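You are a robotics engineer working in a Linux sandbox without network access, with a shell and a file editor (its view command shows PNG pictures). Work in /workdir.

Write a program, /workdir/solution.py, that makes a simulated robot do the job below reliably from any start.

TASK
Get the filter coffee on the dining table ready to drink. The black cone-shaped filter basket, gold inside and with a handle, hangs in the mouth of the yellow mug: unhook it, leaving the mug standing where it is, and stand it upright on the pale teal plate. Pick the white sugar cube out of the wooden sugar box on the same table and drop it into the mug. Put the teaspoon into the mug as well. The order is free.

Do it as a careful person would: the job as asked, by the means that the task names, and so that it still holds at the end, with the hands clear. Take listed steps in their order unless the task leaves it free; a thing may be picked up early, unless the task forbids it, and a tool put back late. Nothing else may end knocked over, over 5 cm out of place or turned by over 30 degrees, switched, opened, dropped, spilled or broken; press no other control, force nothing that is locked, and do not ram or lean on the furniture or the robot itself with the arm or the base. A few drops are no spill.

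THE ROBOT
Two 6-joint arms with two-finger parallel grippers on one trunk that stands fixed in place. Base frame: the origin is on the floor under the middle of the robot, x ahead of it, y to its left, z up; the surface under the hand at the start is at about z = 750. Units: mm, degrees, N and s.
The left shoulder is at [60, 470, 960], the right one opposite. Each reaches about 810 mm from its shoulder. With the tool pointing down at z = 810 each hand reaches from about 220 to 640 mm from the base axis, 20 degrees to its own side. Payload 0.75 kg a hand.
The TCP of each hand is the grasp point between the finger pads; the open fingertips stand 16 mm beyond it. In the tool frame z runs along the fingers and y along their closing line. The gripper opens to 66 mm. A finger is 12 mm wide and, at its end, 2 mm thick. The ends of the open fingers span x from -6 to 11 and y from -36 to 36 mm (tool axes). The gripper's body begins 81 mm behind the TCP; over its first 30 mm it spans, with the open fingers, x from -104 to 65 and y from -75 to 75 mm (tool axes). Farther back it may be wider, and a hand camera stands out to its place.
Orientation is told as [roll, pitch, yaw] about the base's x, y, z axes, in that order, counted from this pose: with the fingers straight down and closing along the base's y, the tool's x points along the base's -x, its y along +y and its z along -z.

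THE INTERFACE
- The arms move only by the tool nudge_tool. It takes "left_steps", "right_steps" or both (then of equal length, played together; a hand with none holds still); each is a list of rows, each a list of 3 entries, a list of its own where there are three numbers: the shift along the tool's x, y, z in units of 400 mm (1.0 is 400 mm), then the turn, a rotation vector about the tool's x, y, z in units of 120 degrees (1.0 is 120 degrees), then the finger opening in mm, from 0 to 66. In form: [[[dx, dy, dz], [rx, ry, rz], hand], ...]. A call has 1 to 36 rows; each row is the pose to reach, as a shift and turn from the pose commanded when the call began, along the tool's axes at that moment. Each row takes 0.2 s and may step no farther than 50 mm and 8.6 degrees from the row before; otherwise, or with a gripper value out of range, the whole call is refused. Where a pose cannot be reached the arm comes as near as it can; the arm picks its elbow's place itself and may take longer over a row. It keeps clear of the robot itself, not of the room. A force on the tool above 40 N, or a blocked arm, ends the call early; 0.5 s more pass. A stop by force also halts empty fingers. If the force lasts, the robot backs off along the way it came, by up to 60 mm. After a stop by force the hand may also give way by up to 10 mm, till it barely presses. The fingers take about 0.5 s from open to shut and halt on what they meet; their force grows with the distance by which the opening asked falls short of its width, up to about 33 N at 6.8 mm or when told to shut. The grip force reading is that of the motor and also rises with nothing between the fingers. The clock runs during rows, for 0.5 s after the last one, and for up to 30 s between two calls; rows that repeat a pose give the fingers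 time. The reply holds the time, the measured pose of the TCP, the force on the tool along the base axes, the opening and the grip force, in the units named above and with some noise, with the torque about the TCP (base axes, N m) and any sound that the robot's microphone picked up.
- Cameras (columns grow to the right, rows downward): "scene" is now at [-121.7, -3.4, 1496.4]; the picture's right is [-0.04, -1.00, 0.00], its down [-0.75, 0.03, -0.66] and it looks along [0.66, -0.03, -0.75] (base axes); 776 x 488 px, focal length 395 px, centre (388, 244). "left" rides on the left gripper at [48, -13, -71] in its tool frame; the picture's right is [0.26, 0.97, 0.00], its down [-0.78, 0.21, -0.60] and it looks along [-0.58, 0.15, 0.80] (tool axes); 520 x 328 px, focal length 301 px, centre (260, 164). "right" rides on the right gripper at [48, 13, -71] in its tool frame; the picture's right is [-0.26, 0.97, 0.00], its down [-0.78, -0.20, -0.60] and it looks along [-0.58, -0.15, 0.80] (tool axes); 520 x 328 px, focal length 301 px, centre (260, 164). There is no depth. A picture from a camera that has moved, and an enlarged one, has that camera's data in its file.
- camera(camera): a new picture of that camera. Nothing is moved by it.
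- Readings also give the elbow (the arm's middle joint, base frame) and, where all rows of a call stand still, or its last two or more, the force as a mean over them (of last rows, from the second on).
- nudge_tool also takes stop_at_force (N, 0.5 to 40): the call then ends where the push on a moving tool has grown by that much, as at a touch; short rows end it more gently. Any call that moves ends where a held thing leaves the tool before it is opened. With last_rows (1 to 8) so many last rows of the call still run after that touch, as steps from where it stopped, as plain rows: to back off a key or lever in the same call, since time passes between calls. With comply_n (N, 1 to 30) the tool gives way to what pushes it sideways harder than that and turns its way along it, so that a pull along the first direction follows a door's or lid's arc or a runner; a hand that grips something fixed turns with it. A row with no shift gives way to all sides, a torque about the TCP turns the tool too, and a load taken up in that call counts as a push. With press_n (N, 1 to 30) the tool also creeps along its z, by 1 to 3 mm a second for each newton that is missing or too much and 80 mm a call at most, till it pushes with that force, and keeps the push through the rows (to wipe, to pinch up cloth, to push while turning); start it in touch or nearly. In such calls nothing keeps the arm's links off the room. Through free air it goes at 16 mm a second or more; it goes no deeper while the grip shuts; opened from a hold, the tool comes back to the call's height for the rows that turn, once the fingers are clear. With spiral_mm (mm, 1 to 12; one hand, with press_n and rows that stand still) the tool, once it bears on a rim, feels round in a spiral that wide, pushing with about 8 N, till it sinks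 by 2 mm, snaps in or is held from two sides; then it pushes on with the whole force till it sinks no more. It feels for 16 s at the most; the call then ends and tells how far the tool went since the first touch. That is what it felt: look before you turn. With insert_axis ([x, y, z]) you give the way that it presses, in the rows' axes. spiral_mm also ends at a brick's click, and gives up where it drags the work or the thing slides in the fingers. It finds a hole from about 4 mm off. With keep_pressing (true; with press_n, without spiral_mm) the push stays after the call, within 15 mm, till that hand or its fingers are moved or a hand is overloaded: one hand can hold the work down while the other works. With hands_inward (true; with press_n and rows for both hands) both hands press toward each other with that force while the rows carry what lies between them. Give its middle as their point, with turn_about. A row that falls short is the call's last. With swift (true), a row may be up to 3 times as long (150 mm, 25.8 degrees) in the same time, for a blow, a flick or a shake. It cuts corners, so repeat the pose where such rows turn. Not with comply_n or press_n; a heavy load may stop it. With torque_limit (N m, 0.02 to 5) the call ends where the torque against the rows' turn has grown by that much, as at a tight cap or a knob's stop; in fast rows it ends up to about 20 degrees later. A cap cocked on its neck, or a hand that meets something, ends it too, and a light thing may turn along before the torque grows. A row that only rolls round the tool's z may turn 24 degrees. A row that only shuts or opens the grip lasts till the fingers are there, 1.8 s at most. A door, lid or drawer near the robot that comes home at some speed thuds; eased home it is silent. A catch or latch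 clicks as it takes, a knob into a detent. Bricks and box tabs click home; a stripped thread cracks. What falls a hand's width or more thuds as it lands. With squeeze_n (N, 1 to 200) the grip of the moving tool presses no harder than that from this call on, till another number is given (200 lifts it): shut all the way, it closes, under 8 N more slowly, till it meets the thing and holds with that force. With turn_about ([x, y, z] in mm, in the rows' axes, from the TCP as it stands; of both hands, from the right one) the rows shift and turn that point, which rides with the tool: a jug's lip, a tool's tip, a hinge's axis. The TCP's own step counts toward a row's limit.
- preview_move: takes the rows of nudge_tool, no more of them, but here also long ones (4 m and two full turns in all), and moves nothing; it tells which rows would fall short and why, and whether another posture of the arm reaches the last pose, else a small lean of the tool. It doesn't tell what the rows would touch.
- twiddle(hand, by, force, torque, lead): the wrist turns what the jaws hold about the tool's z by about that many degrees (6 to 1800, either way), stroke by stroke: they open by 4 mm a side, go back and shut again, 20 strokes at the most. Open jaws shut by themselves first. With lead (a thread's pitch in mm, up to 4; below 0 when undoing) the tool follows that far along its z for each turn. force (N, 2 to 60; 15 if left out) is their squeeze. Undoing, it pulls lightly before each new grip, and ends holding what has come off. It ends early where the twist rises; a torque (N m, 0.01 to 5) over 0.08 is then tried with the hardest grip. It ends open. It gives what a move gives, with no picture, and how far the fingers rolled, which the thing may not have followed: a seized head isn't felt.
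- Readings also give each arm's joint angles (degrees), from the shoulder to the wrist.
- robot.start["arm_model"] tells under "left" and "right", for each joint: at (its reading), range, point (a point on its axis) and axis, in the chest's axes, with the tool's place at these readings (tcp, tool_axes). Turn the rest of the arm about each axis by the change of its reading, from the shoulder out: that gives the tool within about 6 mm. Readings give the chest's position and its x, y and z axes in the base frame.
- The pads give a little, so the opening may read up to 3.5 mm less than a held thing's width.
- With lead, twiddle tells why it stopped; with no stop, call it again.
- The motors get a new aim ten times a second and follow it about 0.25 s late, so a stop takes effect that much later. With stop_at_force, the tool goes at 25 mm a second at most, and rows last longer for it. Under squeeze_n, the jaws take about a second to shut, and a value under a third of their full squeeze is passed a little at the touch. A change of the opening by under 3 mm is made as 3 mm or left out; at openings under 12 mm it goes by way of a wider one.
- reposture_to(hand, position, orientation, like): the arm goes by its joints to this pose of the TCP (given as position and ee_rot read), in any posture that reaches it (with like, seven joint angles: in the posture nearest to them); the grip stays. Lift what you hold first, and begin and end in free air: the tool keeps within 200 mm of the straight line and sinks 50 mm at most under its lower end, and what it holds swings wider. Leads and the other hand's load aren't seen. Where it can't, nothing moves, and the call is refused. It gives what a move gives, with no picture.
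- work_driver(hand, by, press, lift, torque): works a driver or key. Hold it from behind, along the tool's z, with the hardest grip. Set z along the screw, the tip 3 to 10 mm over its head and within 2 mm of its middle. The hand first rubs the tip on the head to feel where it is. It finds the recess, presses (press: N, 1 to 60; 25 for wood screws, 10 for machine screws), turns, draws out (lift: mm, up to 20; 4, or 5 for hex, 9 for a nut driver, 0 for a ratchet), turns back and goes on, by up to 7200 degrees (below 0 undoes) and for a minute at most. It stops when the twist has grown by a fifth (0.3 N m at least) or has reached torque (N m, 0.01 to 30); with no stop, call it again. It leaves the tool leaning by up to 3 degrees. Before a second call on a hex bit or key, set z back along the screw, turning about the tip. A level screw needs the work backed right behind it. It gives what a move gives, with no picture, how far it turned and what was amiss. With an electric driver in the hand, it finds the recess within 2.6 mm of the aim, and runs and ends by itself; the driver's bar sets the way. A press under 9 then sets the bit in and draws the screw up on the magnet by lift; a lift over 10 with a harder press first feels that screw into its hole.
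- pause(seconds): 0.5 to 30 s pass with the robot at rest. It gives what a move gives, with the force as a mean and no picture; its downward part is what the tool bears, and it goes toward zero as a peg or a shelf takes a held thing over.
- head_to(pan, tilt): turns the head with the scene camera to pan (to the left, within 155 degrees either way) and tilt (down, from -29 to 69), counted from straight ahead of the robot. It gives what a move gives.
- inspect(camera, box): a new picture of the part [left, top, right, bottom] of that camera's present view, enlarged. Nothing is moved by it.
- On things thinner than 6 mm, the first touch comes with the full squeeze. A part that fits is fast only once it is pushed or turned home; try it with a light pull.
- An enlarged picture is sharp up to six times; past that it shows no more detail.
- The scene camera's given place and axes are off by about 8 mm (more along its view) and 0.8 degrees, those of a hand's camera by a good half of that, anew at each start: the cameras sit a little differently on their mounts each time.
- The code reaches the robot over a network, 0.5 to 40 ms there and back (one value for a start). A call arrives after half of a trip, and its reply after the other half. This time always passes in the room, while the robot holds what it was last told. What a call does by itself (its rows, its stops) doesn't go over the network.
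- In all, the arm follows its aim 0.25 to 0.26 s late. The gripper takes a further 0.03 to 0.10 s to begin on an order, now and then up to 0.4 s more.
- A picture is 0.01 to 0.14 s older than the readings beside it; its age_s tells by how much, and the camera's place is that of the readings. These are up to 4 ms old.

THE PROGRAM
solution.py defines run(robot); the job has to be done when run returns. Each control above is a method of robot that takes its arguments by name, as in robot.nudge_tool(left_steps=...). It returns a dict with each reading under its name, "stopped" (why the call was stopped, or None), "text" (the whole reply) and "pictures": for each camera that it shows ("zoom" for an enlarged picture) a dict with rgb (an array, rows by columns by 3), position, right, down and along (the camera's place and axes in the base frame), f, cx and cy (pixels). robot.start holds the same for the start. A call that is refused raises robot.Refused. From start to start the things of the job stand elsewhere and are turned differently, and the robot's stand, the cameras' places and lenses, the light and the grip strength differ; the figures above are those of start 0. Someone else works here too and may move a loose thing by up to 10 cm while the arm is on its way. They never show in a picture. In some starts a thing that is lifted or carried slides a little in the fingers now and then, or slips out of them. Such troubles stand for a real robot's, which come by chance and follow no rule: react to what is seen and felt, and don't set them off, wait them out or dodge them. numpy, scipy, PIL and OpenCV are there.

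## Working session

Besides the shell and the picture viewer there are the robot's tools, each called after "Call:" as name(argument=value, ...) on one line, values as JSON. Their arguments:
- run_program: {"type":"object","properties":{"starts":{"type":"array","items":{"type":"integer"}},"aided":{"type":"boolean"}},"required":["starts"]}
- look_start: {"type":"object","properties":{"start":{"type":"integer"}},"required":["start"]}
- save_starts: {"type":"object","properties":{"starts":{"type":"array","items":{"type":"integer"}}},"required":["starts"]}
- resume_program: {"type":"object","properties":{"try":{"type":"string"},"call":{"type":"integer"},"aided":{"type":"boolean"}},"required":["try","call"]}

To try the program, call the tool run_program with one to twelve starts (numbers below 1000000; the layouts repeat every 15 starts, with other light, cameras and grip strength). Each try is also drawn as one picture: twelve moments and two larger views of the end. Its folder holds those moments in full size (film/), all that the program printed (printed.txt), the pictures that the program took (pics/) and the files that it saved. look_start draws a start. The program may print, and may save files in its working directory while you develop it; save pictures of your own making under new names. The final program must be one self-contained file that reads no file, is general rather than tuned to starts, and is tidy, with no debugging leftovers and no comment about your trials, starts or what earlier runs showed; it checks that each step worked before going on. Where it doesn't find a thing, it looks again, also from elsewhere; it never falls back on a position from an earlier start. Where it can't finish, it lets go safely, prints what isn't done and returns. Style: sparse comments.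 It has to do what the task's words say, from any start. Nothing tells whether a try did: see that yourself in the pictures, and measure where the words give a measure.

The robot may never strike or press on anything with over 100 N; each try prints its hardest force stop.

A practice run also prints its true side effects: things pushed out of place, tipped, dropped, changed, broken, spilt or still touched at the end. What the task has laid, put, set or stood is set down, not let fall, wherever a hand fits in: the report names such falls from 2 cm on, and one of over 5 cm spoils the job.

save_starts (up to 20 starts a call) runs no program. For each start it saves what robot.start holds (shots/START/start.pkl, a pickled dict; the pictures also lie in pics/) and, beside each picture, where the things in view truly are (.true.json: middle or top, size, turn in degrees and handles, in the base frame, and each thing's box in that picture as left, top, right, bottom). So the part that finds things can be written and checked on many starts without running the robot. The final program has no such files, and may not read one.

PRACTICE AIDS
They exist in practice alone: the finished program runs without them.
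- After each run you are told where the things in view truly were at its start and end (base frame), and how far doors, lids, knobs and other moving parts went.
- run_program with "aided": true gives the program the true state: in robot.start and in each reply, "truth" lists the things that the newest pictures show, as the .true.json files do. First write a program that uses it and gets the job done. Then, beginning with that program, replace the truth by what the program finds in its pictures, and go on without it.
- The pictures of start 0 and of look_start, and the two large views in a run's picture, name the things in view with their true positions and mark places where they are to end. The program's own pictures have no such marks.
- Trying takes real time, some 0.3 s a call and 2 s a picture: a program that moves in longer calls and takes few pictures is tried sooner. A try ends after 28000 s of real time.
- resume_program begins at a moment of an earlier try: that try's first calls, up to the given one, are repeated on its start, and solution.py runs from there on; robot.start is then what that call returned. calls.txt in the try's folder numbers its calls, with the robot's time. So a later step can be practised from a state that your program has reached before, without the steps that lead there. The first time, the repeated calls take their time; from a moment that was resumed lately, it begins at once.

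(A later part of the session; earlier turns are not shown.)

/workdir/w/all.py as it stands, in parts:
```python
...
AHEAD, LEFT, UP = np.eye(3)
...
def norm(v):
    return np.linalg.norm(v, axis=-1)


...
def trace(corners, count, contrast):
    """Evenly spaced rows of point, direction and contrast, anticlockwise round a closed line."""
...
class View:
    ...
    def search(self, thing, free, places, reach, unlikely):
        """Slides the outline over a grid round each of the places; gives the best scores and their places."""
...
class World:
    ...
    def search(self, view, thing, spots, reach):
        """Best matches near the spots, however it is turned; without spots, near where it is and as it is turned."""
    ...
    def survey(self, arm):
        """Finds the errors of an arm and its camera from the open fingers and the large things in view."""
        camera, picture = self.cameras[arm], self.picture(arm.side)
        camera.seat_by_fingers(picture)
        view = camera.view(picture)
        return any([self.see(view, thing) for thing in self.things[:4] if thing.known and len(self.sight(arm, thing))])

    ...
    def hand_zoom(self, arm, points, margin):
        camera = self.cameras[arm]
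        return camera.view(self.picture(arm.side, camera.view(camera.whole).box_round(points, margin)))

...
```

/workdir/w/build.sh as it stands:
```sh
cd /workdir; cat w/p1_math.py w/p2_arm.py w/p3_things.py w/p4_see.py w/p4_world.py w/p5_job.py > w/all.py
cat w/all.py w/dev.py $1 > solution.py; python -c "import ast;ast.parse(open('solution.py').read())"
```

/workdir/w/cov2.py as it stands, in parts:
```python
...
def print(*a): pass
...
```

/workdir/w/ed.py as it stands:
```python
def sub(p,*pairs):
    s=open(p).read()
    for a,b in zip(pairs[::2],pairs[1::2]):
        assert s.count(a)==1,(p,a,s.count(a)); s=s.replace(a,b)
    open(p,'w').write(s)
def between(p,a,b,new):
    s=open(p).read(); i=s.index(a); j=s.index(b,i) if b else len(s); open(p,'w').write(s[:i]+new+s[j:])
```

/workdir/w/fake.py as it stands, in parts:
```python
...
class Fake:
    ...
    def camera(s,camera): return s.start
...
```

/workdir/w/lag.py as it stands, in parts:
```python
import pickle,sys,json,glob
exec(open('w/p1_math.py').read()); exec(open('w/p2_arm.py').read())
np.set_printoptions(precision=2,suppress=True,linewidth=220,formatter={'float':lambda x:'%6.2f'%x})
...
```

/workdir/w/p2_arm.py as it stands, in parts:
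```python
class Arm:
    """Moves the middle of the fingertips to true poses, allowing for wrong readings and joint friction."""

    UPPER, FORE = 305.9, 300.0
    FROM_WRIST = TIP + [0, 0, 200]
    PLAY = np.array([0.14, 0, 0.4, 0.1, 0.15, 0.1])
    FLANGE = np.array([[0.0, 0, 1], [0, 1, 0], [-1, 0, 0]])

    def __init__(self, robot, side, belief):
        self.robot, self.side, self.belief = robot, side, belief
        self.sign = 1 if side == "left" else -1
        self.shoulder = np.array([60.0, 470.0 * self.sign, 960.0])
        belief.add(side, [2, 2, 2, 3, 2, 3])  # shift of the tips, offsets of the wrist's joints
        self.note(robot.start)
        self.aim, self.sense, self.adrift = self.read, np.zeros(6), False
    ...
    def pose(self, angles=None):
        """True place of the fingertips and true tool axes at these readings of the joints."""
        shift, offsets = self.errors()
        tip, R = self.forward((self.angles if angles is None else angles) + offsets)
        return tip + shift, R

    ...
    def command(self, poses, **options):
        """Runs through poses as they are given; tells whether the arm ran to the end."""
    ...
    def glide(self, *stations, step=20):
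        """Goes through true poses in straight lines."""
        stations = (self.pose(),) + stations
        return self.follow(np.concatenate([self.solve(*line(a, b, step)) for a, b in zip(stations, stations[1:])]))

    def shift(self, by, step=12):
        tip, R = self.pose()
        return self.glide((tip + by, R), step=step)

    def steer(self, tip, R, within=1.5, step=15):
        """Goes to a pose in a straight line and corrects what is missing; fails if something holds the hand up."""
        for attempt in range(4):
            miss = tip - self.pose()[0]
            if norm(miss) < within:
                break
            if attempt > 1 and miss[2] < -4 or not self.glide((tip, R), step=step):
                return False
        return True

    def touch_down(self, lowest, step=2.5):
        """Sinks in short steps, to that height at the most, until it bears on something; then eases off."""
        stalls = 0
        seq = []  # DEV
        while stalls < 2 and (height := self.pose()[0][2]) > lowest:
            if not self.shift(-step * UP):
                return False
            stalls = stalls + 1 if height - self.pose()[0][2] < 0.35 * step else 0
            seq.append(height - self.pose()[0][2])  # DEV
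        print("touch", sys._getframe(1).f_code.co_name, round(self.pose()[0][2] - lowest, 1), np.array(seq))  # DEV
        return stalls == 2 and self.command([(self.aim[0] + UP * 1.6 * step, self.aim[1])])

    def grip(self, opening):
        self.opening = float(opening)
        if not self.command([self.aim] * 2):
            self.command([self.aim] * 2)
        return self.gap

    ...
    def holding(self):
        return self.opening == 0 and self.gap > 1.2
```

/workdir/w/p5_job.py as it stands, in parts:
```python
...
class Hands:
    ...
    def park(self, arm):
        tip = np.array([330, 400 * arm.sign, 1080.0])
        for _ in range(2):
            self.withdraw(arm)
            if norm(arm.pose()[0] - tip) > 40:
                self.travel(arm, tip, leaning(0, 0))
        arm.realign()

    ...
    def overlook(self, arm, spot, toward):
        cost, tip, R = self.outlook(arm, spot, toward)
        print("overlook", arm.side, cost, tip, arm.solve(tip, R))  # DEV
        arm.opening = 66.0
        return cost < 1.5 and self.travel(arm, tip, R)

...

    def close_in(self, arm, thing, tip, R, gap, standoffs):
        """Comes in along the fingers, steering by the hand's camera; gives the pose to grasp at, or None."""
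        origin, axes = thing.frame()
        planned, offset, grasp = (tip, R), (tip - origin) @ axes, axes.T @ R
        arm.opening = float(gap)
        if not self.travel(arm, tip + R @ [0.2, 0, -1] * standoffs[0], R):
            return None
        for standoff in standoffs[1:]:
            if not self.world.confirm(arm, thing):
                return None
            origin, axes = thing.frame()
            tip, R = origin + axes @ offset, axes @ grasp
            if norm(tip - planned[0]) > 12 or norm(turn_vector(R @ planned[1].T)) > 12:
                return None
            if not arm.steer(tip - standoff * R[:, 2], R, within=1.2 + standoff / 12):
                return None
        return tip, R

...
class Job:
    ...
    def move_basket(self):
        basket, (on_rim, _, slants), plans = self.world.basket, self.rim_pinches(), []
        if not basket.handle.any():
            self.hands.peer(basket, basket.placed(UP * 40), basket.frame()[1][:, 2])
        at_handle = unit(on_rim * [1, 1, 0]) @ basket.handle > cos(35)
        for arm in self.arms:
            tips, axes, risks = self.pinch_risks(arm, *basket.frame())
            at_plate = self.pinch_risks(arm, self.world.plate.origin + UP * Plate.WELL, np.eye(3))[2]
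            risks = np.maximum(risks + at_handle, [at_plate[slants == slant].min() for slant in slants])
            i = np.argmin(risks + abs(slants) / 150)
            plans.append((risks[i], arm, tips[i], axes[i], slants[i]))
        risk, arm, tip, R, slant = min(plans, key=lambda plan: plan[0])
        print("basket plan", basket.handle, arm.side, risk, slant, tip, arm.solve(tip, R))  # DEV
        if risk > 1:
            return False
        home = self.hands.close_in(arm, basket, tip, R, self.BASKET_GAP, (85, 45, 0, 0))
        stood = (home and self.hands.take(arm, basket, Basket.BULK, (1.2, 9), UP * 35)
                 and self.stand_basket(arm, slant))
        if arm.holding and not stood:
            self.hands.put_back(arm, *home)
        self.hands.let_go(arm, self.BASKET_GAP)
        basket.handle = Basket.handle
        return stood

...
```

View /workdir/runs/025_start122/film.png

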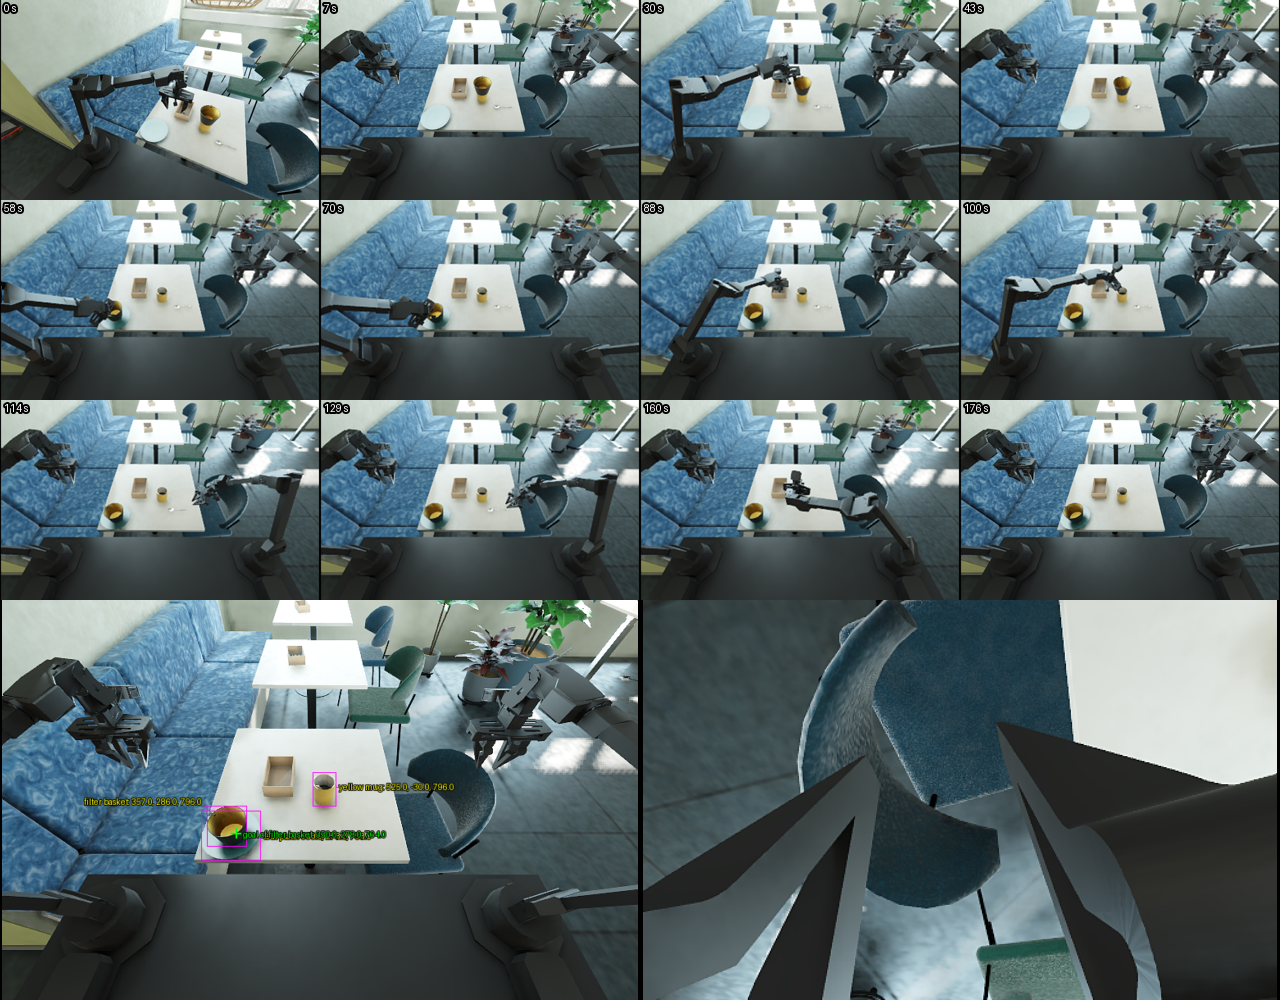

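```bash
cd /workdir; cat runs/025_start118/trace.txt | cut -c1-200 | sed -n 28,124p
```

```text
  #18 t24.5 r 14 [ 333.2 -402.6 1078.8] [-1.9, -2.4, -3.0] F [12.7, 3.8, 5.7] gap 66.0 follow travel park
  #19 inspect scene None
     SEE 19 scene basket ok sc 0.62 seen 1.00 bo 0.99 sur 0 [460.8 -29.4 843.   -0.1   0.1   0. ] [ 0.3  1.1 -0.4  0.3 -0.5 -0.1]
  #20 inspect scene None
     SEE 20 scene plate ok sc 0.53 seen 1.00 bo 0.99 sur 0 [320.3 244.3 750.    0.1  -0.2  -1.3] [ 0.7  1.2  0.2  0.3 -0.4 -0.1]
  #21 inspect scene None
     SEE 21 scene mug ok sc 0.15 seen 0.37 bo 1.00 sur -0 [465.4 -29.7 750.    0.    0.   -3.8] [ 0.8  1.1  0.1  0.3 -0.4 -0.1]
basket plan [1. 0. 0.] left 0.009224134287858652 -15.0 [454.3  24.2 903. ] [-50.8  40.1 -49.3   7.5  63.1 -67.2]
  #22 t28.8 l 15 [412.8  33.1 982.1] [-13.2, -13.5, 15.5] F [-9.8, 16.4, -4.4] gap 44.0 follow travel close_in
  #23 inspect left None
     SEE 23 left basket ok sc 0.28 seen 0.46 bo 0.94 sur 0 [460.4 -29.5 843.   -0.1   0.2   0. ] [ 0.4  0.9 -1.3  0.6  0.4  2.1]
  #24 t30.2 l 4 [438.7  28.5 947.5] [-13.7, -13.6, 15.7] F [-13.1, 14.1, -2.4] gap 44.0 follow glide steer
  #25 inspect left None
     SEE 25 left basket ok sc 0.25 seen 0.40 bo 0.97 sur 0 [460.3 -29.5 843.   -0.1   0.1   0. ] [ 0.4  0.9 -1.1  0.5  0.4  2.1]
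  #26 t31.8 l 5 [453.3  21.2 906.2] [-14.1, -13.7, 15.8] F [-7.6, 8.6, 1.9] gap 44.0 follow glide steer
  #27 t32.7 l 2 [455.2  22.7 905.4] [-13.7, -14.3, 15.6] F [0.5, 0.4, 4.2] gap 44.0 follow glide steer
  #28 t33.6 l 2 [453.3  22.5 903.7] [-13.5, -13.7, 15.7] F [-6.2, 9.0, -0.6] gap 44.0 follow glide steer
  #29 inspect left None
     SEE 29 left basket ok sc 0.15 seen 0.28 bo 0.96 sur 1 [460.1 -29.9 843.   -0.1   0.2   0. ] [ 0.6  0.9 -0.9  0.4  0.4  2.2]
  #30 t35.0 l 2 [452.8  21.8 903.9] [-13.6, -13.7, 15.7] F [-4.4, 6.1, 2.0] gap 2.4 grip take move_basket
  #31 t36.5 l 5 [451.6  23.2 930.3] [-12.6, -13.2, 15.7] F [-1.9, 1.5, -9.2] gap 2.2 follow glide shift
  #32 t40.7 l 18 [273.6 271.1 843.8] [-12.9, -13.6, 65.7] F [7.9, -9.1, -6.4] gap 2.2 follow glide carry_basket
  #33 inspect scene None
     SEE 33 scene plate ok sc 0.26 seen 1.00 bo 0.68 sur 0 [320.2 244.2 750.    0.1  -0.2  -1.3] [ 0.7  1.5  0.5  0.3 -0.4 -0.1]
  #34 t42.0 l 4 [274.1 269.5 832.2] [-13.9, -13.2, 65.6] F [-0.6, -1.8, 16.4] gap 2.2 follow glide steer
  #35 t43.0 l 2 [274.4 269.4 832. ] [-14.2, -13.3, 66.0] F [-3.5, 2.6, 25.1] gap 2.2 follow glide steer
  #36 t43.9 l 2 [274.6 269.2 831.9] [-14.4, -13.4, 66.1] F [-7.7, 4.5, 33.6] gap 2.2 follow glide shift
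  #37 t44.8 l 2 [275.  268.7 831. ] [-14.7, -13.4, 66.1] F [-7.5, 4.4, 36.3] gap 2.4 follow glide shift
  #38 t45.7 l 2 [275.7 268.3 828.6] [-14.8, -13.4, 66.2] F [-6.9, 4.7, 36.7] gap 2.4 follow glide shift
  #39 t46.6 l 2 [275.9 267.9 826.2] [-14.9, -13.4, 66.0] F [-7.1, 3.3, 37.5] gap 2.6 follow glide shift
  #40 t47.5 l 2 [276.6 267.8 824.6] [-15.0, -13.4, 66.0] F [-6.6, 3.4, 37.1] gap 2.4 follow glide shift
  #41 t48.4 l 2 [276.6 267.5 822.8] [-15.1, -13.3, 65.9] F [-5.7, 2.1, 36.7] gap 2.4 follow glide shift
  #42 t49.3 l 2 [276.3 267.2 819.9] [-15.1, -13.2, 66.2] F [-5.1, 3.0, 36.5] gap 2.4 follow glide shift
  #43 t50.2 l 2 [276.5 267.  817.6] [-15.1, -13.2, 66.0] F [-6.5, 3.0, 37.2] gap 2.4 follow glide shift
  #44 t51.1 l 2 [276.8 266.8 815.1] [-15.1, -13.3, 66.0] F [-6.2, 2.8, 36.3] gap 2.2 follow glide shift
  #45 t52.0 l 2 [276.6 266.7 813. ] [-15.2, -13.2, 66.0] F [-5.1, 1.8, 36.5] gap 2.4 follow glide shift
  #46 t52.9 l 2 [277.  266.3 811.1] [-15.4, -13.1, 66.1] F [-5.2, 2.4, 38.0] gap 2.4 follow glide shift
  #47 t53.9 l 2 [277.2 266.1 808.6] [-15.4, -13.0, 66.2] F [-5.7, 1.8, 38.5] gap 2.6 follow glide shift
  #48 t54.8 l 2 [277.5 266.1 807.8] [-15.5, -13.1, 66.2] F [-0.7, 0.4, 0.4] gap 2.4 follow glide shift
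  #48 !! stopped in row 2 (left hand): the force on the tool passed its limit at 40 N (the readings are from after the stop); the commanded pose is now the measured one []
  #49 t56.3 l 5 [275.6 268.3 848.8] [-14.8, -13.3, 66.1] F [1.2, 1.8, -11.6] gap 2.2 follow glide shift
  #50 t57.8 l 5 [275.6 268.9 894.2] [-14.8, -13.3, 66.0] F [1.7, 0.7, -11.8] gap 2.2 follow glide shift
  #51 t61.3 l 15 [427.1  34.6 976.1] [-13.3, -13.3, 15.5] F [-14.1, 17.7, -6.9] gap 2.2 follow travel put_back
  #52 t63.6 l 9 [451.7  21.5 912.4] [-13.3, -13.7, 15.6] F [-15.8, 18.3, -2.6] gap 2.2 follow glide steer
  #53 t64.6 l 2 [453.2  20.2 911.7] [-13.7, -13.9, 15.7] F [2.7, -5.1, 5.9] gap 2.2 follow glide shift
  #54 t65.5 l 2 [453.5  19.8 909.8] [-13.8, -13.9, 15.6] F [2.5, -4.8, 6.0] gap 2.2 follow glide shift
  #55 t66.4 l 2 [453.8  20.4 907.5] [-13.8, -13.9, 15.6] F [1.3, -2.9, 6.1] gap 2.2 follow glide shift
  #56 t67.3 l 2 [455.   20.1 906.8] [-14.0, -14.3, 15.6] F [6.4, -8.5, 9.3] gap 2.2 follow glide shift
  #57 t68.2 l 2 [455.4  20.  906.5] [-14.1, -14.4, 15.6] F [4.9, -7.4, 11.4] gap 2.2 follow glide shift
touch put_back 20.4 [0.8 1.9 2.3 0.7 0.3]
  #58 t68.9 l 1 [455.3  20.1 906.5] [-14.1, -14.3, 15.6] F [-1.8, 1.1, 4.0] gap 2.2 touch_down put_back move_basket
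  #59 t70.4 l 2 [455.   20.  906.6] [-14.1, -14.2, 15.7] F [4.5, -5.8, 2.0] gap 43.5 grip let_go move_basket
  #60 t72.3 l 7 [435.9  31.8 962.4] [-13.3, -14.0, 15.6] F [5.2, -4.6, -5.5] gap 43.5 follow glide shift
  #61 t76.0 l 16 [ 331.   397.1 1079.4] [-0.7, 0.1, 2.2] F [12.9, -4.4, 4.8] gap 43.5 follow travel park
  #63 inspect scene None
  #64 inspect scene None
     SEE 64 scene basket ok sc 0.62 seen 1.00 bo 0.98 sur 0 [468.2 -30.3 842.   -0.1   0.3   0. ] [ 0.7  1.5  0.4  0.3 -0.4 -0.1]
  #65 inspect scene None
     SEE 65 scene plate ok sc 0.54 seen 1.00 bo 1.00 sur 0 [320.1 244.  750.    0.1  -0.2  -1.3] [ 0.9  1.5  0.8  0.3 -0.4 -0.1]
  #66 inspect scene None
     SEE 66 scene mug ok sc 0.16 seen 0.39 bo 0.98 sur -1 [465.1 -29.9 750.    0.    0.   -8.5] [ 0.9  1.4  0.7  0.3 -0.4 -0.1]
basket plan [1.  0.2 0. ] left 0.015137833442682463 -15.0 [462.   23.3 901.9] [-50.4  38.7 -47.    7.3  63.8 -66.6]
  #67 t83.5 l 16 [419.5  33.4 970.5] [-12.2, -12.9, 15.1] F [-12.3, 18.2, -4.2] gap 43.5 follow travel close_in
  #68 inspect left None
     SEE 68 left basket ok sc 0.27 seen 0.46 bo 0.98 sur 0 [467.5 -30.2 842.5  -0.1   0.3   0. ] [ 0.9  0.6 -1.7  0.4  0.5  2.1]
  #69 t84.9 l 4 [445.3  27.7 947. ] [-13.6, -14.0, 15.7] F [-13.9, 16.5, -1.9] gap 43.5 follow glide steer
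  #70 inspect left None
     SEE 70 left basket ok sc 0.25 seen 0.40 bo 0.99 sur 0 [467.4 -30.3 842.5  -0.1   0.3   0. ] [ 1.1  0.6 -1.4  0.3  0.5  2.2]
  #71 t86.5 l 5 [459.1  21.6 905.4] [-13.5, -14.0, 15.7] F [-13.6, 15.2, -0.9] gap 43.5 follow glide steer
  #72 inspect left None
     SEE 72 left basket ok sc 0.16 seen 0.28 bo 0.98 sur 0 [467.3 -30.5 842.5  -0.1   0.3   0. ] [ 1.2  0.6 -1.3  0.2  0.5  2.2]
  #73 t87.5 l 2 [459.2  20.6 904.6] [-13.9, -13.5, 15.8] F [-12.5, 13.2, -0.5] gap 43.5 follow glide steer
  #74 t88.6 l 2 [459.9  20.1 904.8] [-14.1, -13.6, 15.8] F [-5.8, 6.3, 2.7] gap 2.2 grip take move_basket
  #75 t90.1 l 5 [459.9  21.9 931.7] [-13.0, -13.3, 15.7] F [-3.9, 3.1, -8.8] gap 2.2 follow glide shift
  #76 t94.3 l 18 [271.1 273.6 839.6] [-12.1, -14.1, 65.2] F [8.5, -8.9, -7.2] gap 2.2 follow glide carry_basket
  #77 inspect scene None
     SEE 77 scene plate ok sc 0.28 seen 1.00 bo 0.69 sur 0 [320.2 244.  750.    0.1  -0.2  -1.2] [ 0.7  1.6  0.8  0.3 -0.4 -0.1]
  #78 t95.5 l 3 [271.  272.3 825.8] [-12.5, -13.9, 65.5] F [2.4, -1.4, 6.4] gap 2.2 follow glide steer
  #79 t96.4 l 2 [271.3 272.4 824.6] [-12.7, -13.9, 65.6] F [0.6, -1.7, 9.3] gap 2.2 follow glide shift
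  #80 t97.3 l 2 [272.1 271.7 824.2] [-13.0, -13.9, 65.6] F [-0.4, -3.0, 15.0] gap 2.2 follow glide shift
  #81 t98.2 l 2 [273.1 271.2 824.3] [-13.6, -13.9, 65.8] F [-2.2, -1.3, 24.8] gap 2.2 follow glide shift
touch stand_basket 27.2 [ 1.2  0.4 -0. ]
  #82 t98.9 l 1 [272.9 271.2 824.2] [-13.5, -13.9, 65.6] F [-0.9, 0.4, 11.5] gap 2.2 touch_down stand_basket move_basket
  #83 t100.4 l 2 [273.  271.2 824.4] [-13.5, -14.0, 65.5] F [-1.0, 1.0, 0.6] gap 44.4 grip let_go move_basket
  #84 t102.3 l 7 [249.9 266.4 878.9] [-12.2, -14.5, 65.6] F [0.8, 0.6, -10.8] gap 44.4 follow glide shift
  #85 t105.6 l 14 [ 328.8  398.3 1074.7] [-0.1, 0.7, 2.3] F [2.1, -1.9, -6.7] gap 44.4 follow travel park
  #86 inspect scene None
  #87 inspect scene None
     SEE 87 scene basket ok sc 0.53 seen 1.00 bo 0.84 sur 0 [321.3 245.3 755.2   0.   -0.2   0. ] [ 0.8  1.6  1.   0.3 -0.4 -0.2]
  #88 inspect scene None
     SEE 88 scene plate ok sc 0.38 seen 0.74 bo 0.98 sur -0 [320.1 244.  750.    0.1  -0.2  -1.1] [ 0.8  1.6  1.1  0.3 -0.3 -0.2]
  #89 inspect scene None
     SEE 89 scene mug ok sc 0.47 seen 1.00 bo 0.79 sur 1 [464.  -29.7 750.   -0.   -0.1  -9.3] [ 1.4  1.5  1.8  0.3 -0.3 -0.2]
  #90 inspect scene None
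     SEE 90 scene box ok sc 0.56 seen 1.00 bo 0.99 sur 1 [555.7 139.4 750.   -0.1   0.4  -0.1] [ 0.9  1.3  1.   0.3 -0.3 -0.2]
  #91 inspect scene None
     SEE 91 scene cube ok sc 0.57 seen 1.00 bo 0.85 sur 0 [540.9 139.6 756.   -0.    0.    1.5] [ 1.   1.3  1.   0.3 -0.3 -0.2]
```

View /workdir/runs/025_start118/film.png

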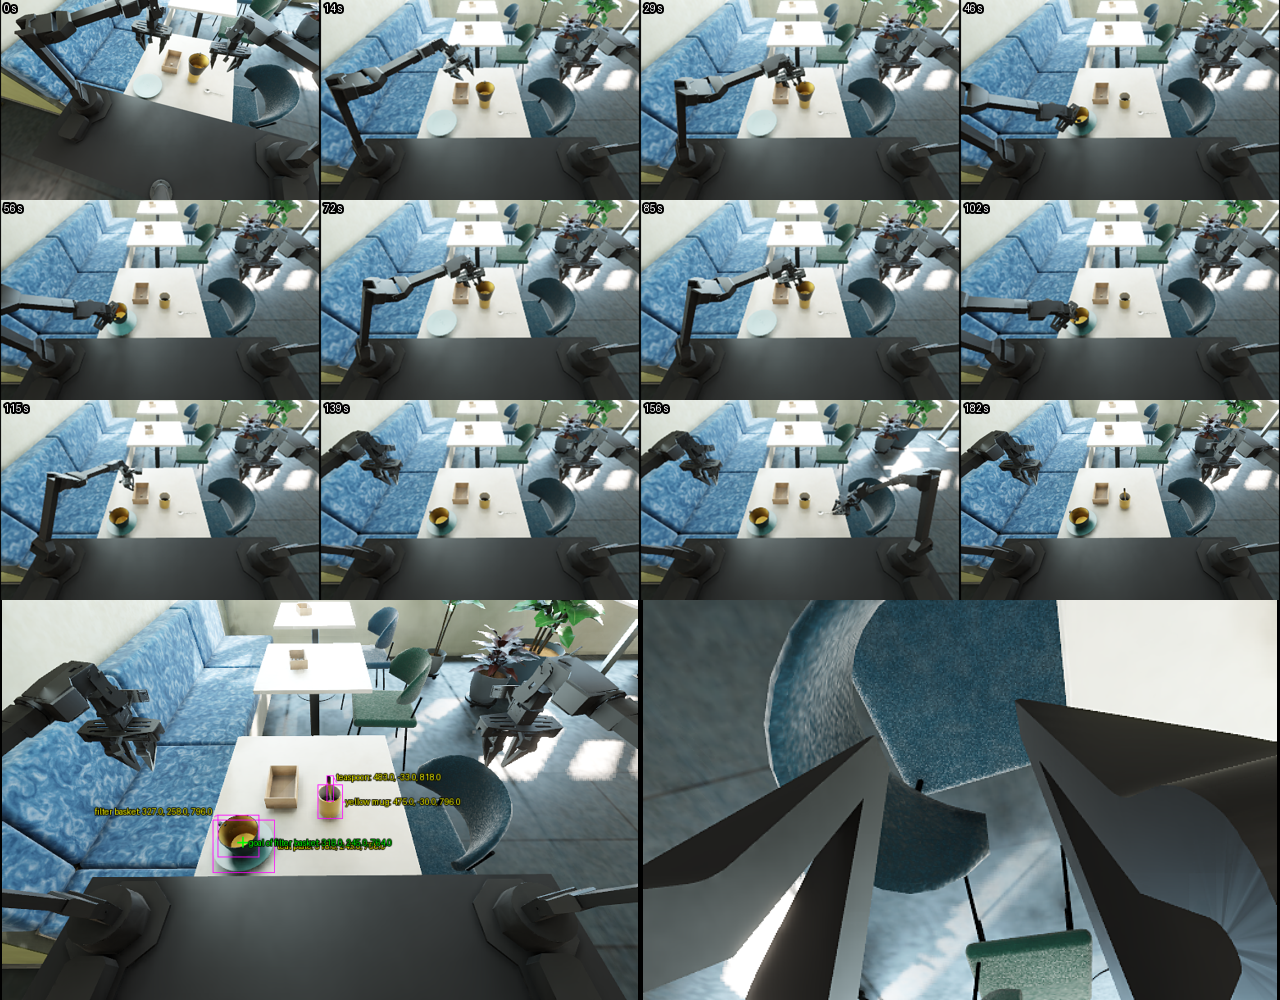

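```bash
cd /workdir; cat > w/fz.py <<'E'
import re,glob,collections,numpy as np
G=collections.defaultdict(list)
for f in sorted(glob.glob('runs/0[12]*/trace.txt')):
    L=open(f).read().split('\n')
    for i,l in enumerate(L):
        m=re.search(r'#(\d+) t\S+ ([lr]) (\d+) \[(.*?)\] \[(.*?)\] F \[(.*?)\] gap (\S+) (.*)',l)
        if m:
            F=[float(x) for x in m[6].split(',')]
            near=any(x.startswith('touch') for x in L[i+1:i+4]) or 'touch_down' in m[8]
            G[(m[8],near)].append((F[2],f,m[1]))
for k,v in sorted(G.items()):
    a=np.array([x[0] for x in v]); print(k,len(a),np.percentile(a,[50,90,99,100]).round(1),[(x[0],x[1][5:-10],x[2]) for x in sorted(v)[::-1][:6] if x[0]>12])
E
python w/fz.py | cut -c1-330
```

```text
('command follow glide', False) 2342 [ 3.5  7.1 16.5 25.8] [(25.8, '016_start12', '123'), (22.0, '017_start0', '41'), (21.3, '018_start12', '44'), (21.2, '014_start7', '62'), (20.2, '014_start2', '92'), (20.0, '014_start7', '136')]
('command follow travel', False) 1038 [4.  6.5 8.1 8.9] []
('command grip let_go', False) 169 [0.9 4.4 5.6 6.6] []
('command grip take', False) 172 [ 3.8  6.7  9.6 11.7] []
('command touch_down move_spoon', True) 60 [ 6.6  9.5 11.3 11.4] []
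('command touch_down put_back', True) 7 [4.6 6.3 7.2 7.3] []
('command touch_down stand_basket', True) 32 [ 6.2 10.2 12.5 12.5] [(12.5, '018_start1', '40'), (12.4, '018_start12', '45')]
('follow glide carry_basket', False) 94 [-1.1  6.5  7.2  7.6] []
('follow glide shift', False) 938 [-6.6  6.2 36.3 38.5] [(38.5, '025_start118', '47'), (38.0, '025_start118', '46'), (37.5, '025_start118', '39'), (37.2, '025_start118', '43'), (37.1, '025_start118', '40'), (36.7, '025_start118', '41')]
('follow glide shift', True) 270 [ 9.3 17.4 23.4 24.8] [(24.8, '025_start118', '81'), (23.9, '024_start3', '41'), (23.8, '025_start112', '42'), (23.2, '025_start112', '87'), (23.0, '025_start119', '41'), (22.8, '025_start123', '45')]
('follow glide steer', False) 1417 [ 3.6  6.2 11.2 25.1] [(25.1, '025_start118', '35'), (23.0, '022_start101', '99'), (22.8, '019_start101', '74'), (22.7, '022_start101', '100'), (22.7, '019_start101', '102'), (20.7, '019_start101', '88')]
('follow glide steer', True) 1 [-8.7 -8.7 -8.7 -8.7] []
('follow glide touch_down', True) 320 [ 6.1 13.7 21.3 26.9] [(26.9, '011_start7', '40'), (23.4, '011_start7', '39'), (21.4, '010_start0', '40'), (21.3, '011_start7', '94'), (21.1, '011_start2', '40'), (19.9, '011_start3', '40')]
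('follow travel close_in', False) 255 [2.  5.6 6.6 7. ] []
('follow travel into_mug', False) 179 [-0.5  4.7  6.6  7.4] []
('follow travel overlook', False) 256 [-4.  -0.7  6.7  7. ] []
('follow travel park', False) 649 [5.4 7.1 8.4 8.9] []
('follow travel put_back', False) 4 [-5.6 -3.5 -3.1 -3.1] []
('grip into_mug move_cube', False) 56 [ 0.6  5.   8.9 12.1] [(12.1, '012_start1', '69')]
('grip let_go move_basket', False) 68 [3.2 5.5 6.6 7.1] []
('grip let_go move_cube', False) 88 [2.  5.  5.9 6.2] []
('grip let_go move_spoon', False) 56 [ 3.8  5.  14.1 14.6] [(14.6, '011_start7', '114'), (13.7, '011_start11', '126')]
('grip take move_basket', False) 68 [0.3 2.7 7.4 8.7] []
('grip take move_cube', False) 98 [ 3.8  5.3  9.2 11.2] []
('grip take move_spoon', False) 56 [ 6.8  9.1 10.9 11.4] []
('touch_down move_spoon place_spoon', True) 57 [ 8.3 12.1 14.7 14.9] [(14.9, '012_start7', '151'), (14.6, '025_start112', '88'), (14.3, '025_start118', '130'), (14.1, '011_start7', '95'), (12.7, '019_start103', '91'), (12.3, '025_start114', '95')]
('touch_down put_back move_basket', True) 1 [4. 4. 4. 4.] []
('touch_down put_back move_spoon', True) 3 [6.2 7.  7.2 7.2] []
('touch_down stand_basket move_basket', True) 66 [ 6.5 11.  12.9 15.3] [(15.3, '011_start7', '41')]
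```

```bash
cd /workdir; mkdir -p w/old/v6; cp w/p*.py w/old/v6/; cat w/ed.py; cat > /tmp/e.py <<'E'
import sys; sys.path.insert(0,'w')
from ed import *
between('w/p2_arm.py','    def steer(','    def grip(','''    def steer(self, tip, R, within=1.5, step=15):
        """Goes to a pose in a straight line and corrects what is missing; fails if something holds the hand up."""
        for _ in range(4):
            miss = tip - self.pose()[0]
            if norm(miss) < within or self.pressing and miss[2] < 0:
                break
            if not self.glide((tip, R), step=step):
                return False
        return norm(tip - self.pose()[0]) < within + 4

    def touch_down(self, lowest, step=2.5):
        """Sinks in short steps, to that height at the most, until it bears on something; then eases off."""
        stalls = 0
        seq = []  # DEV
        while stalls < 2 and not self.pressing:
            height = self.pose()[0][2]
            if height < lowest or not self.shift(-step * UP):
                print("touch none", sys._getframe(1).f_code.co_name, np.array(seq))  # DEV
                return False
            stalls = stalls + 1 if height - self.pose()[0][2] < 0.35 * step else 0
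            seq.append(height - self.pose()[0][2])  # DEV
        print("touch", sys._getframe(1).f_code.co_name, round(self.pose()[0][2] - lowest, 1), np.array(seq))  # DEV
        return self.command([(self.aim[0] + UP * 1.6 * step, self.aim[1])])

''')
sub('w/p2_arm.py','''        return self.opening == 0 and self.gap > 1.2
''','''        return self.opening == 0 and self.gap > 1.2

    @property
    def pressing(self):
        return self.reply[self.side + "_ft_force"][2] > self.FRICTION
''','''    FLANGE = ''','''    FRICTION = 15  # N of upward force that the joints' friction cannot account for
    FLANGE = ''')
E
python /tmp/e.py; sed -n 1,12p w/p2_arm.py; sed -n '/def steer/,$p' w/p2_arm.py; ls runs/025_start122/pics | head -80 | tr '\n' ' '; grep -h "touch move_spoon" runs/025*/trace.txt
```

```text
def sub(p,*pairs):
    s=open(p).read()
    for a,b in zip(pairs[::2],pairs[1::2]):
        assert s.count(a)==1,(p,a,s.count(a)); s=s.replace(a,b)
    open(p,'w').write(s)
def between(p,a,b,new):
    s=open(p).read(); i=s.index(a); j=s.index(b,i) if b else len(s); open(p,'w').write(s[:i]+new+s[j:])
class Arm:
    """Moves the middle of the fingertips to true poses, allowing for wrong readings and joint friction."""

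    UPPER, FORE = 305.9, 300.0
    FROM_WRIST = TIP + [0, 0, 200]
    PLAY = np.array([0.14, 0, 0.4, 0.1, 0.15, 0.1])
    FRICTION = 15  # N of upward force that the joints' friction cannot account for
    FLANGE = np.array([[0.0, 0, 1], [0, 1, 0], [-1, 0, 0]])

    def __init__(self, robot, side, belief):
        self.robot, self.side, self.belief = robot, side, belief
        self.sign = 1 if side == "left" else -1
    def steer(self, tip, R, within=1.5, step=15):
        """Goes to a pose in a straight line and corrects what is missing; fails if something holds the hand up."""
        for _ in range(4):
            miss = tip - self.pose()[0]
            if norm(miss) < within or self.pressing and miss[2] < 0:
                break
            if not self.glide((tip, R), step=step):
                return False
        return norm(tip - self.pose()[0]) < within + 4

    def touch_down(self, lowest, step=2.5):
        """Sinks in short steps, to that height at the most, until it bears on something; then eases off."""
        stalls = 0
        seq = []  # DEV
        while stalls < 2 and not self.pressing:
            height = self.pose()[0][2]
            if height < lowest or not self.shift(-step * UP):
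                print("touch none", sys._getframe(1).f_code.co_name, np.array(seq))  # DEV
                return False
            stalls = stalls + 1 if height - self.pose()[0][2] < 0.35 * step else 0
            seq.append(height - self.pose()[0][2])  # DEV
        print("touch", sys._getframe(1).f_code.co_name, round(self.pose()[0][2] - lowest, 1), np.array(seq))  # DEV
        return self.command([(self.aim[0] + UP * 1.6 * step, self.aim[1])])

    def grip(self, opening):
        self.opening = float(opening)
        if not self.command([self.aim] * 2):
            self.command([self.aim] * 2)
        return self.gap

    @property
    def holding(self):
        return self.opening == 0 and self.gap > 1.2

    @property
    def pressing(self):
        return self.reply[self.side + "_ft_force"][2] > self.FRICTION


000_left.json 000_left.png 000_right.json 000_right.png 000_scene.json 000_scene.png 005_scene.json 005_scene.png 006_zoom.json 006_zoom.png 007_zoom.json 007_zoom.png 008_zoom.json 008_zoom.png 009_zoom.json 009_zoom.png 010_zoom.json 010_zoom.png 011_zoom.json 011_zoom.png 012_zoom.json 012_zoom.png 013_zoom.json 013_zoom.png 016_left.json 016_left.png 020_right.json 020_right.png 022_zoom.json 022_zoom.png 023_zoom.json 023_zoom.png 024_zoom.json 024_zoom.png 027_zoom.json 027_zoom.png 029_zoom.json 029_zoom.png 038_zoom.json 038_zoom.png 039_zoom.json 039_zoom.png 040_zoom.json 040_zoom.png 042_zoom.json 042_zoom.png 045_zoom.json 045_zoom.png 047_zoom.json 047_zoom.png 052_zoom.json 052_zoom.png 067_zoom.json 067_zoom.png 068_zoom.json 068_zoom.png 070_zoom.json 070_zoom.png 071_zoom.json 071_zoom.png 072_zoom.json 072_zoom.png 073_zoom.json 073_zoom.png 076_zoom.json 076_zoom.png 078_zoom.json 078_zoom.png 080_zoom.json 080_zoom.png 088_zoom.json 088_zoom.png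 094_zoom.json 094_zoom.png 095_zoom.json 095_zoom.png 096_zoom.json 096_zoom.png 098_zoom.json 098_zoom.png touch move_spoon 13.2 [ 2.4  1.6  1.7  0.1 -0.1]
touch move_spoon -0.3 [4.7 1.9 3.  5.8]
touch move_spoon 12.2 [ 2.5  1.7  2.7  0.2 -0.2]
touch move_spoon -0.3 [3.4 3.8 2.  2.8 3.3]
touch move_spoon 12.3 [-0.6  0.9  4.5  0.4  1.   0.1  0.1]
touch move_spoon -2.2 [2.5 1.8 3.  4.2 2.7 2.9]
touch move_spoon 11.5 [ 2.3  2.5  2.3  0.6 -0. ]
touch move_spoon -0.5 [3.3 2.4 4.2 3.6 1.9]
touch move_spoon 13.9 [2.5 1.8 0.1 0.2]
touch move_spoon -2.9 [3.5 3.1 4.4 3.7 3.2]
touch move_spoon 11.9 [2.8 3.  0.5 0.4]
touch move_spoon 12.8 [ 2.6  2.7  1.1  0.1 -0. ]
touch move_spoon -2.0 [9.5 2.9 4.5]
touch move_spoon 12.7 [1.7 2.6 1.7 0.2 0.2]
touch move_spoon -1.9 [3.3 2.9 3.7 3.6 3.3]
touch move_spoon 14.5 [-0.2  0.9  2.5  0.4 -0. ]
touch move_spoon 14.4 [3.5 0.4 0.1]
touch move_spoon -2.3 [12.6  4.7]
touch move_spoon 13.3 [1.  2.9 0.2 0. ]
touch move_spoon -4.2 [3.3 2.9 4.  3.6 5.5]
touch move_spoon 13.8 [-0.5  1.   3.6  1.2 -0.   0.3]
touch move_spoon -3.1 [3.5 4.2 3.1 3.4 3.9]
touch move_spoon 12.5 [2.2 2.5 1.9 0.1 0.1]
touch move_spoon -1.5 [8.  6.2 2.3]
touch move_spoon 13.6 [ 0.5  1.5  2.4  1.3  0.1 -0.1]
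touch move_spoon -0.1 [2.3 1.5 3.7 4.5 3. ]
```

```bash
cd /workdir; cat > /tmp/e.py <<'E'
import sys; sys.path.insert(0,'w')
from ed import *
sub('w/p5_job.py','def close_in(self, arm, thing, tip, R, gap, standoffs):','def close_in(self, arm, thing, tip, R, gap, standoffs, within=1.2):',
'within=1.2 + standoff / 12','within + standoff / 12','(85, 45, 0, 0))','(85, 45, 0, 0), within=2.5)')
E
python /tmp/e.py
cat > w/hack_look.py <<'E'

def place_spoon(self):
    w,h=self.world,self.hands
    spot=w.mug.origin+UP*15
    for arm in self.arms:
        if h.overlook(arm,spot,UP):
            w.survey(arm)
            v=w.hand_zoom(arm,np.array([spot,spot+UP*80]),50)
            print('! look',arm.side,v.camera()[0]-spot)
            cv2.imwrite('look_%s.png'%arm.side,(np.exp(v.logs)-25).round().clip(0,255).astype(np.uint8)[...,::-1])
        h.park(arm)
    return True
Job.place_spoon=place_spoon
E
sh w/build.sh w/hack_look.py
```

```text
(no output)
```

Call:
run_program(starts=[0,1,2,3,4,5,6,7,8,9,10,11])

```text
start 0: the program ran to its end; ended at 122 s after 85 calls; force stops 0; side effects: none; picture: runs/026_start0/film.png
truly, at the start (base frame, mm): filter basket middle [474.0, -30.0, 882.0], turned 0.0 degrees; teal plate middle [328.0, 269.0, 758.0], turned -30.0 degrees; sugar cube middle [540.0, 140.0, 762.0], turned 0.0 degrees; yellow mug middle [475.0, -30.0, 796.0], turned 0.0 degrees; teaspoon middle [390.0, -180.0, 753.0], turned 90.0 degrees; wooden sugar box middle [555.0, 140.0, 777.0], turned 0.0 degrees
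truly, at the end (base frame, mm): filter basket middle [335.0, 284.0, 796.0], turned 66.0 degrees; teal plate middle [328.0, 269.0, 758.0], turned -30.0 degrees; yellow mug middle [475.0, -30.0, 796.0], turned 0.0 degrees; teaspoon middle [390.0, -180.0, 753.0], turned 90.0 degrees
! look left [-10.5  11.8 281.7]
! look right [ -3.9  -2.6 278.7]
Done.
cpu 18

start 1: the program ran to its end; ended at 105 s after 74 calls; force stops 0; side effects: none; picture: runs/026_start1/film.png
truly, at the start (base frame, mm): filter basket middle [524.0, -30.0, 882.0], turned 0.0 degrees; teal plate middle [399.0, 262.0, 758.0], turned 176.0 degrees; sugar cube middle [590.0, 140.0, 762.0], turned 0.0 degrees; yellow mug middle [525.0, -30.0, 796.0], turned 0.0 degrees; teaspoon middle [440.0, -180.0, 753.0], turned 90.0 degrees; wooden sugar box middle [605.0, 140.0, 777.0], turned 0.0 degrees
truly, at the end (base frame, mm): filter basket middle [408.0, 277.0, 796.0], turned 61.0 degrees; teal plate middle [399.0, 262.0, 758.0], turned 176.0 degrees; yellow mug middle [525.0, -30.0, 796.0], turned 0.0 degrees; teaspoon middle [440.0, -180.0, 753.0], turned 90.0 degrees
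! look left [-31.1  32.  287.3]
! look right [-19.4 -20.4 281.3]
Done.
cpu 14

start 2: the program ran to its end; ended at 107 s after 74 calls; force stops 0; side effects: none; picture: runs/026_start2/film.png
truly, at the start (base frame, mm): filter basket middle [524.0, -30.0, 882.0], turned 0.0 degrees; teal plate middle [350.0, 278.0, 758.0], turned -105.0 degrees; sugar cube middle [590.0, 140.0, 762.0], turned 0.0 degrees; yellow mug middle [525.0, -30.0, 796.0], turned 0.0 degrees; teaspoon middle [440.0, -180.0, 753.0], turned 90.0 degrees; wooden sugar box middle [605.0, 140.0, 777.0], turned 0.0 degrees
truly, at the end (base frame, mm): filter basket middle [355.0, 287.0, 796.0], turned 60.0 degrees; teal plate middle [350.0, 278.0, 758.0], turned -105.0 degrees; yellow mug middle [525.0, -30.0, 796.0], turned 0.0 degrees; teaspoon middle [440.0, -180.0, 753.0], turned 90.0 degrees
! look left [-32.4  31.2 290.2]
! look right [ -8.5  -6.9 290.8]
Done.
cpu 15

start 3: the program ran to its end; ended at 110 s after 78 calls; force stops 0; side effects: none; picture: runs/026_start3/film.png
truly, at the start (base frame, mm): filter basket middle [524.0, 20.0, 882.0], turned 0.0 degrees; teal plate middle [340.0, 212.0, 758.0], turned 174.0 degrees; sugar cube middle [590.0, 190.0, 762.0], turned 0.0 degrees; yellow mug middle [525.0, 20.0, 796.0], turned 0.0 degrees; teaspoon middle [440.0, -130.0, 753.0], turned 90.0 degrees; wooden sugar box middle [605.0, 190.0, 777.0], turned 0.0 degrees
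truly, at the end (base frame, mm): filter basket middle [351.0, 202.0, 796.0], turned -32.0 degrees; teal plate middle [340.0, 212.0, 758.0], turned 174.0 degrees; yellow mug middle [525.0, 20.0, 796.0], turned 0.0 degrees; teaspoon middle [440.0, -130.0, 753.0], turned 90.0 degrees
! look left [-16.9  14.2 286.3]
! look right [-32.2 -30.3 294.7]
Done.
cpu 14

start 4: the program ran to its end; ended at 106 s after 73 calls; force stops 0; side effects: none; picture: runs/026_start4/film.png
truly, at the start (base frame, mm): filter basket middle [524.0, -30.0, 882.0], turned 0.0 degrees; teal plate middle [383.0, 158.0, 758.0], turned -88.0 degrees; sugar cube middle [590.0, 140.0, 762.0], turned 0.0 degrees; yellow mug middle [525.0, -30.0, 796.0], turned 0.0 degrees; teaspoon middle [440.0, -180.0, 753.0], turned 90.0 degrees; wooden sugar box middle [605.0, 140.0, 777.0], turned 0.0 degrees
truly, at the end (base frame, mm): filter basket middle [399.0, 168.0, 796.0], turned 40.0 degrees; teal plate middle [383.0, 158.0, 758.0], turned -88.0 degrees; yellow mug middle [525.0, -30.0, 796.0], turned 0.0 degrees; teaspoon middle [440.0, -180.0, 753.0], turned 90.0 degrees
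! look left [-31.   33.3 295.9]
! look right [ -6.8 -12.  289.8]
Done.
cpu 15

start 5: the program ran to its end; ended at 124 s after 86 calls; force stops 0; side effects: none; picture: runs/026_start5/film.png
truly, at the start (base frame, mm): filter basket middle [524.0, -30.0, 882.0], turned 0.0 degrees; teal plate middle [365.0, 266.0, 758.0], turned -75.0 degrees; sugar cube middle [590.0, 140.0, 762.0], turned 0.0 degrees; yellow mug middle [525.0, -30.0, 796.0], turned 0.0 degrees; teaspoon middle [440.0, -180.0, 753.0], turned 90.0 degrees; wooden sugar box middle [605.0, 140.0, 777.0], turned 0.0 degrees
truly, at the end (base frame, mm): filter basket middle [378.0, 279.0, 796.0], turned 60.0 degrees; teal plate middle [365.0, 266.0, 758.0], turned -75.0 degrees; yellow mug middle [525.0, -30.0, 796.0], turned 0.0 degrees; teaspoon middle [440.0, -180.0, 753.0], turned 90.0 degrees
! look left [-20.6  26.6 295.4]
! look right [-18.9 -12.3 280.8]
Done.
cpu 17

start 6: the program ran to its end; ended at 109 s after 77 calls; force stops 0; side effects: none; picture: runs/026_start6/film.png
truly, at the start (base frame, mm): filter basket middle [474.0, -80.0, 882.0], turned 0.0 degrees; teal plate middle [313.0, 134.0, 758.0], turned -30.0 degrees; sugar cube middle [540.0, 90.0, 762.0], turned 0.0 degrees; yellow mug middle [475.0, -80.0, 796.0], turned 0.0 degrees; teaspoon middle [390.0, -230.0, 753.0], turned 90.0 degrees; wooden sugar box middle [555.0, 90.0, 777.0], turned 0.0 degrees
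truly, at the end (base frame, mm): filter basket middle [323.0, 158.0, 796.0], turned 63.0 degrees; teal plate middle [313.0, 134.0, 758.0], turned -30.0 degrees; yellow mug middle [475.0, -80.0, 796.0], turned 0.0 degrees; teaspoon middle [390.0, -230.0, 753.0], turned 90.0 degrees
! look left [-32.8  41.9 286.9]
! look right [  1.9  -0.9 292.1]
Done.
cpu 15

start 7: the program ran to its end; ended at 108 s after 77 calls; force stops 0; side effects: none; picture: runs/026_start7/film.png
truly, at the start (base frame, mm): filter basket middle [474.0, -30.0, 882.0], turned 0.0 degrees; teal plate middle [307.0, 278.0, 758.0], turned 75.0 degrees; sugar cube middle [540.0, 140.0, 762.0], turned 0.0 degrees; yellow mug middle [475.0, -30.0, 796.0], turned 0.0 degrees; teaspoon middle [390.0, -180.0, 753.0], turned 90.0 degrees; wooden sugar box middle [555.0, 140.0, 777.0], turned 0.0 degrees
truly, at the end (base frame, mm): filter basket middle [321.0, 296.0, 796.0], turned 67.0 degrees; teal plate middle [307.0, 278.0, 758.0], turned 75.0 degrees; yellow mug middle [475.0, -30.0, 796.0], turned 0.0 degrees; teaspoon middle [390.0, -180.0, 753.0], turned 90.0 degrees
! look left [-17.1  16.5 283.8]
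! look right [ -1.8  -1.9 291.4]
Done.
cpu 15

start 8: the program ran to its end; ended at 104 s after 73 calls; force stops 0; side effects: none; picture: runs/026_start8/film.png
truly, at the start (base frame, mm): filter basket middle [524.0, -30.0, 882.0], turned 0.0 degrees; teal plate middle [371.0, 238.0, 758.0], turned 137.0 degrees; sugar cube middle [590.0, 140.0, 762.0], turned 0.0 degrees; yellow mug middle [525.0, -30.0, 796.0], turned 0.0 degrees; teaspoon middle [440.0, -180.0, 753.0], turned 90.0 degrees
truly, at the end (base frame, mm): filter basket middle [384.0, 250.0, 796.0], turned 50.0 degrees; teal plate middle [371.0, 238.0, 758.0], turned 136.0 degrees; yellow mug middle [525.0, -30.0, 796.0], turned 0.0 degrees; teaspoon middle [440.0, -180.0, 753.0], turned 90.0 degrees
! look left [-28.   26.3 286.5]
! look right [-15.2 -14.  289. ]
Done.
cpu 14

start 9: the program ran to its end; ended at 107 s after 72 calls; force stops 0; side effects: none; picture: runs/026_start9/film.png
truly, at the start (base frame, mm): filter basket middle [524.0, -30.0, 882.0], turned 0.0 degrees; teal plate middle [383.0, 165.0, 758.0], turned -77.0 degrees; sugar cube middle [590.0, 140.0, 762.0], turned 0.0 degrees; yellow mug middle [525.0, -30.0, 796.0], turned 0.0 degrees; teaspoon middle [440.0, -180.0, 753.0], turned 90.0 degrees; wooden sugar box middle [605.0, 140.0, 777.0], turned 0.0 degrees
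truly, at the end (base frame, mm): filter basket middle [392.0, 176.0, 796.0], turned 52.0 degrees; teal plate middle [383.0, 165.0, 758.0], turned -77.0 degrees; yellow mug middle [525.0, -30.0, 796.0], turned 0.0 degrees; teaspoon middle [440.0, -180.0, 753.0], turned 90.0 degrees
! look left [-22.   21.2 296.3]
! look right [ -3.1  -2.1 287.4]
Done.
cpu 14

start 10: the program ran to its end; ended at 112 s after 78 calls; force stops 0; side effects: none; picture: runs/026_start10/film.png
truly, at the start (base frame, mm): filter basket middle [574.0, -30.0, 882.0], turned 0.0 degrees; teal plate middle [418.0, 157.0, 758.0], turned -87.0 degrees; sugar cube middle [640.0, 140.0, 762.0], turned 0.0 degrees; yellow mug middle [575.0, -30.0, 796.0], turned 0.0 degrees; teaspoon middle [490.0, -180.0, 753.0], turned 90.0 degrees
truly, at the end (base frame, mm): filter basket middle [432.0, 166.0, 796.0], turned 42.0 degrees; teal plate middle [418.0, 157.0, 758.0], turned -87.0 degrees; yellow mug middle [575.0, -30.0, 796.0], turned 0.0 degrees; teaspoon middle [490.0, -180.0, 753.0], turned 90.0 degrees
! look left [-45.1  46.7 293.6]
! look right [-37.3 -24.3 284.4]
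Done.
cpu 14

start 11: the program ran to its end; ended at 124 s after 87 calls; force stops 0; side effects: none; picture: runs/026_start11/film.png
truly, at the start (base frame, mm): filter basket middle [574.0, 20.0, 882.0], turned 0.0 degrees; teal plate middle [426.0, 305.0, 758.0], turned -89.0 degrees; sugar cube middle [640.0, 190.0, 762.0], turned 0.0 degrees; yellow mug middle [575.0, 20.0, 796.0], turned 0.0 degrees; teaspoon middle [490.0, -130.0, 753.0], turned 90.0 degrees
truly, at the end (base frame, mm): filter basket middle [440.0, 294.0, 796.0], turned -25.0 degrees; teal plate middle [426.0, 305.0, 758.0], turned -89.0 degrees; yellow mug middle [575.0, 20.0, 796.0], turned 0.0 degrees; teaspoon middle [490.0, -130.0, 753.0], turned 90.0 degrees
! look left [-40.1  27.  288.2]
! look right [-49.5 -43.3 286.4]
Done.
cpu 17
```

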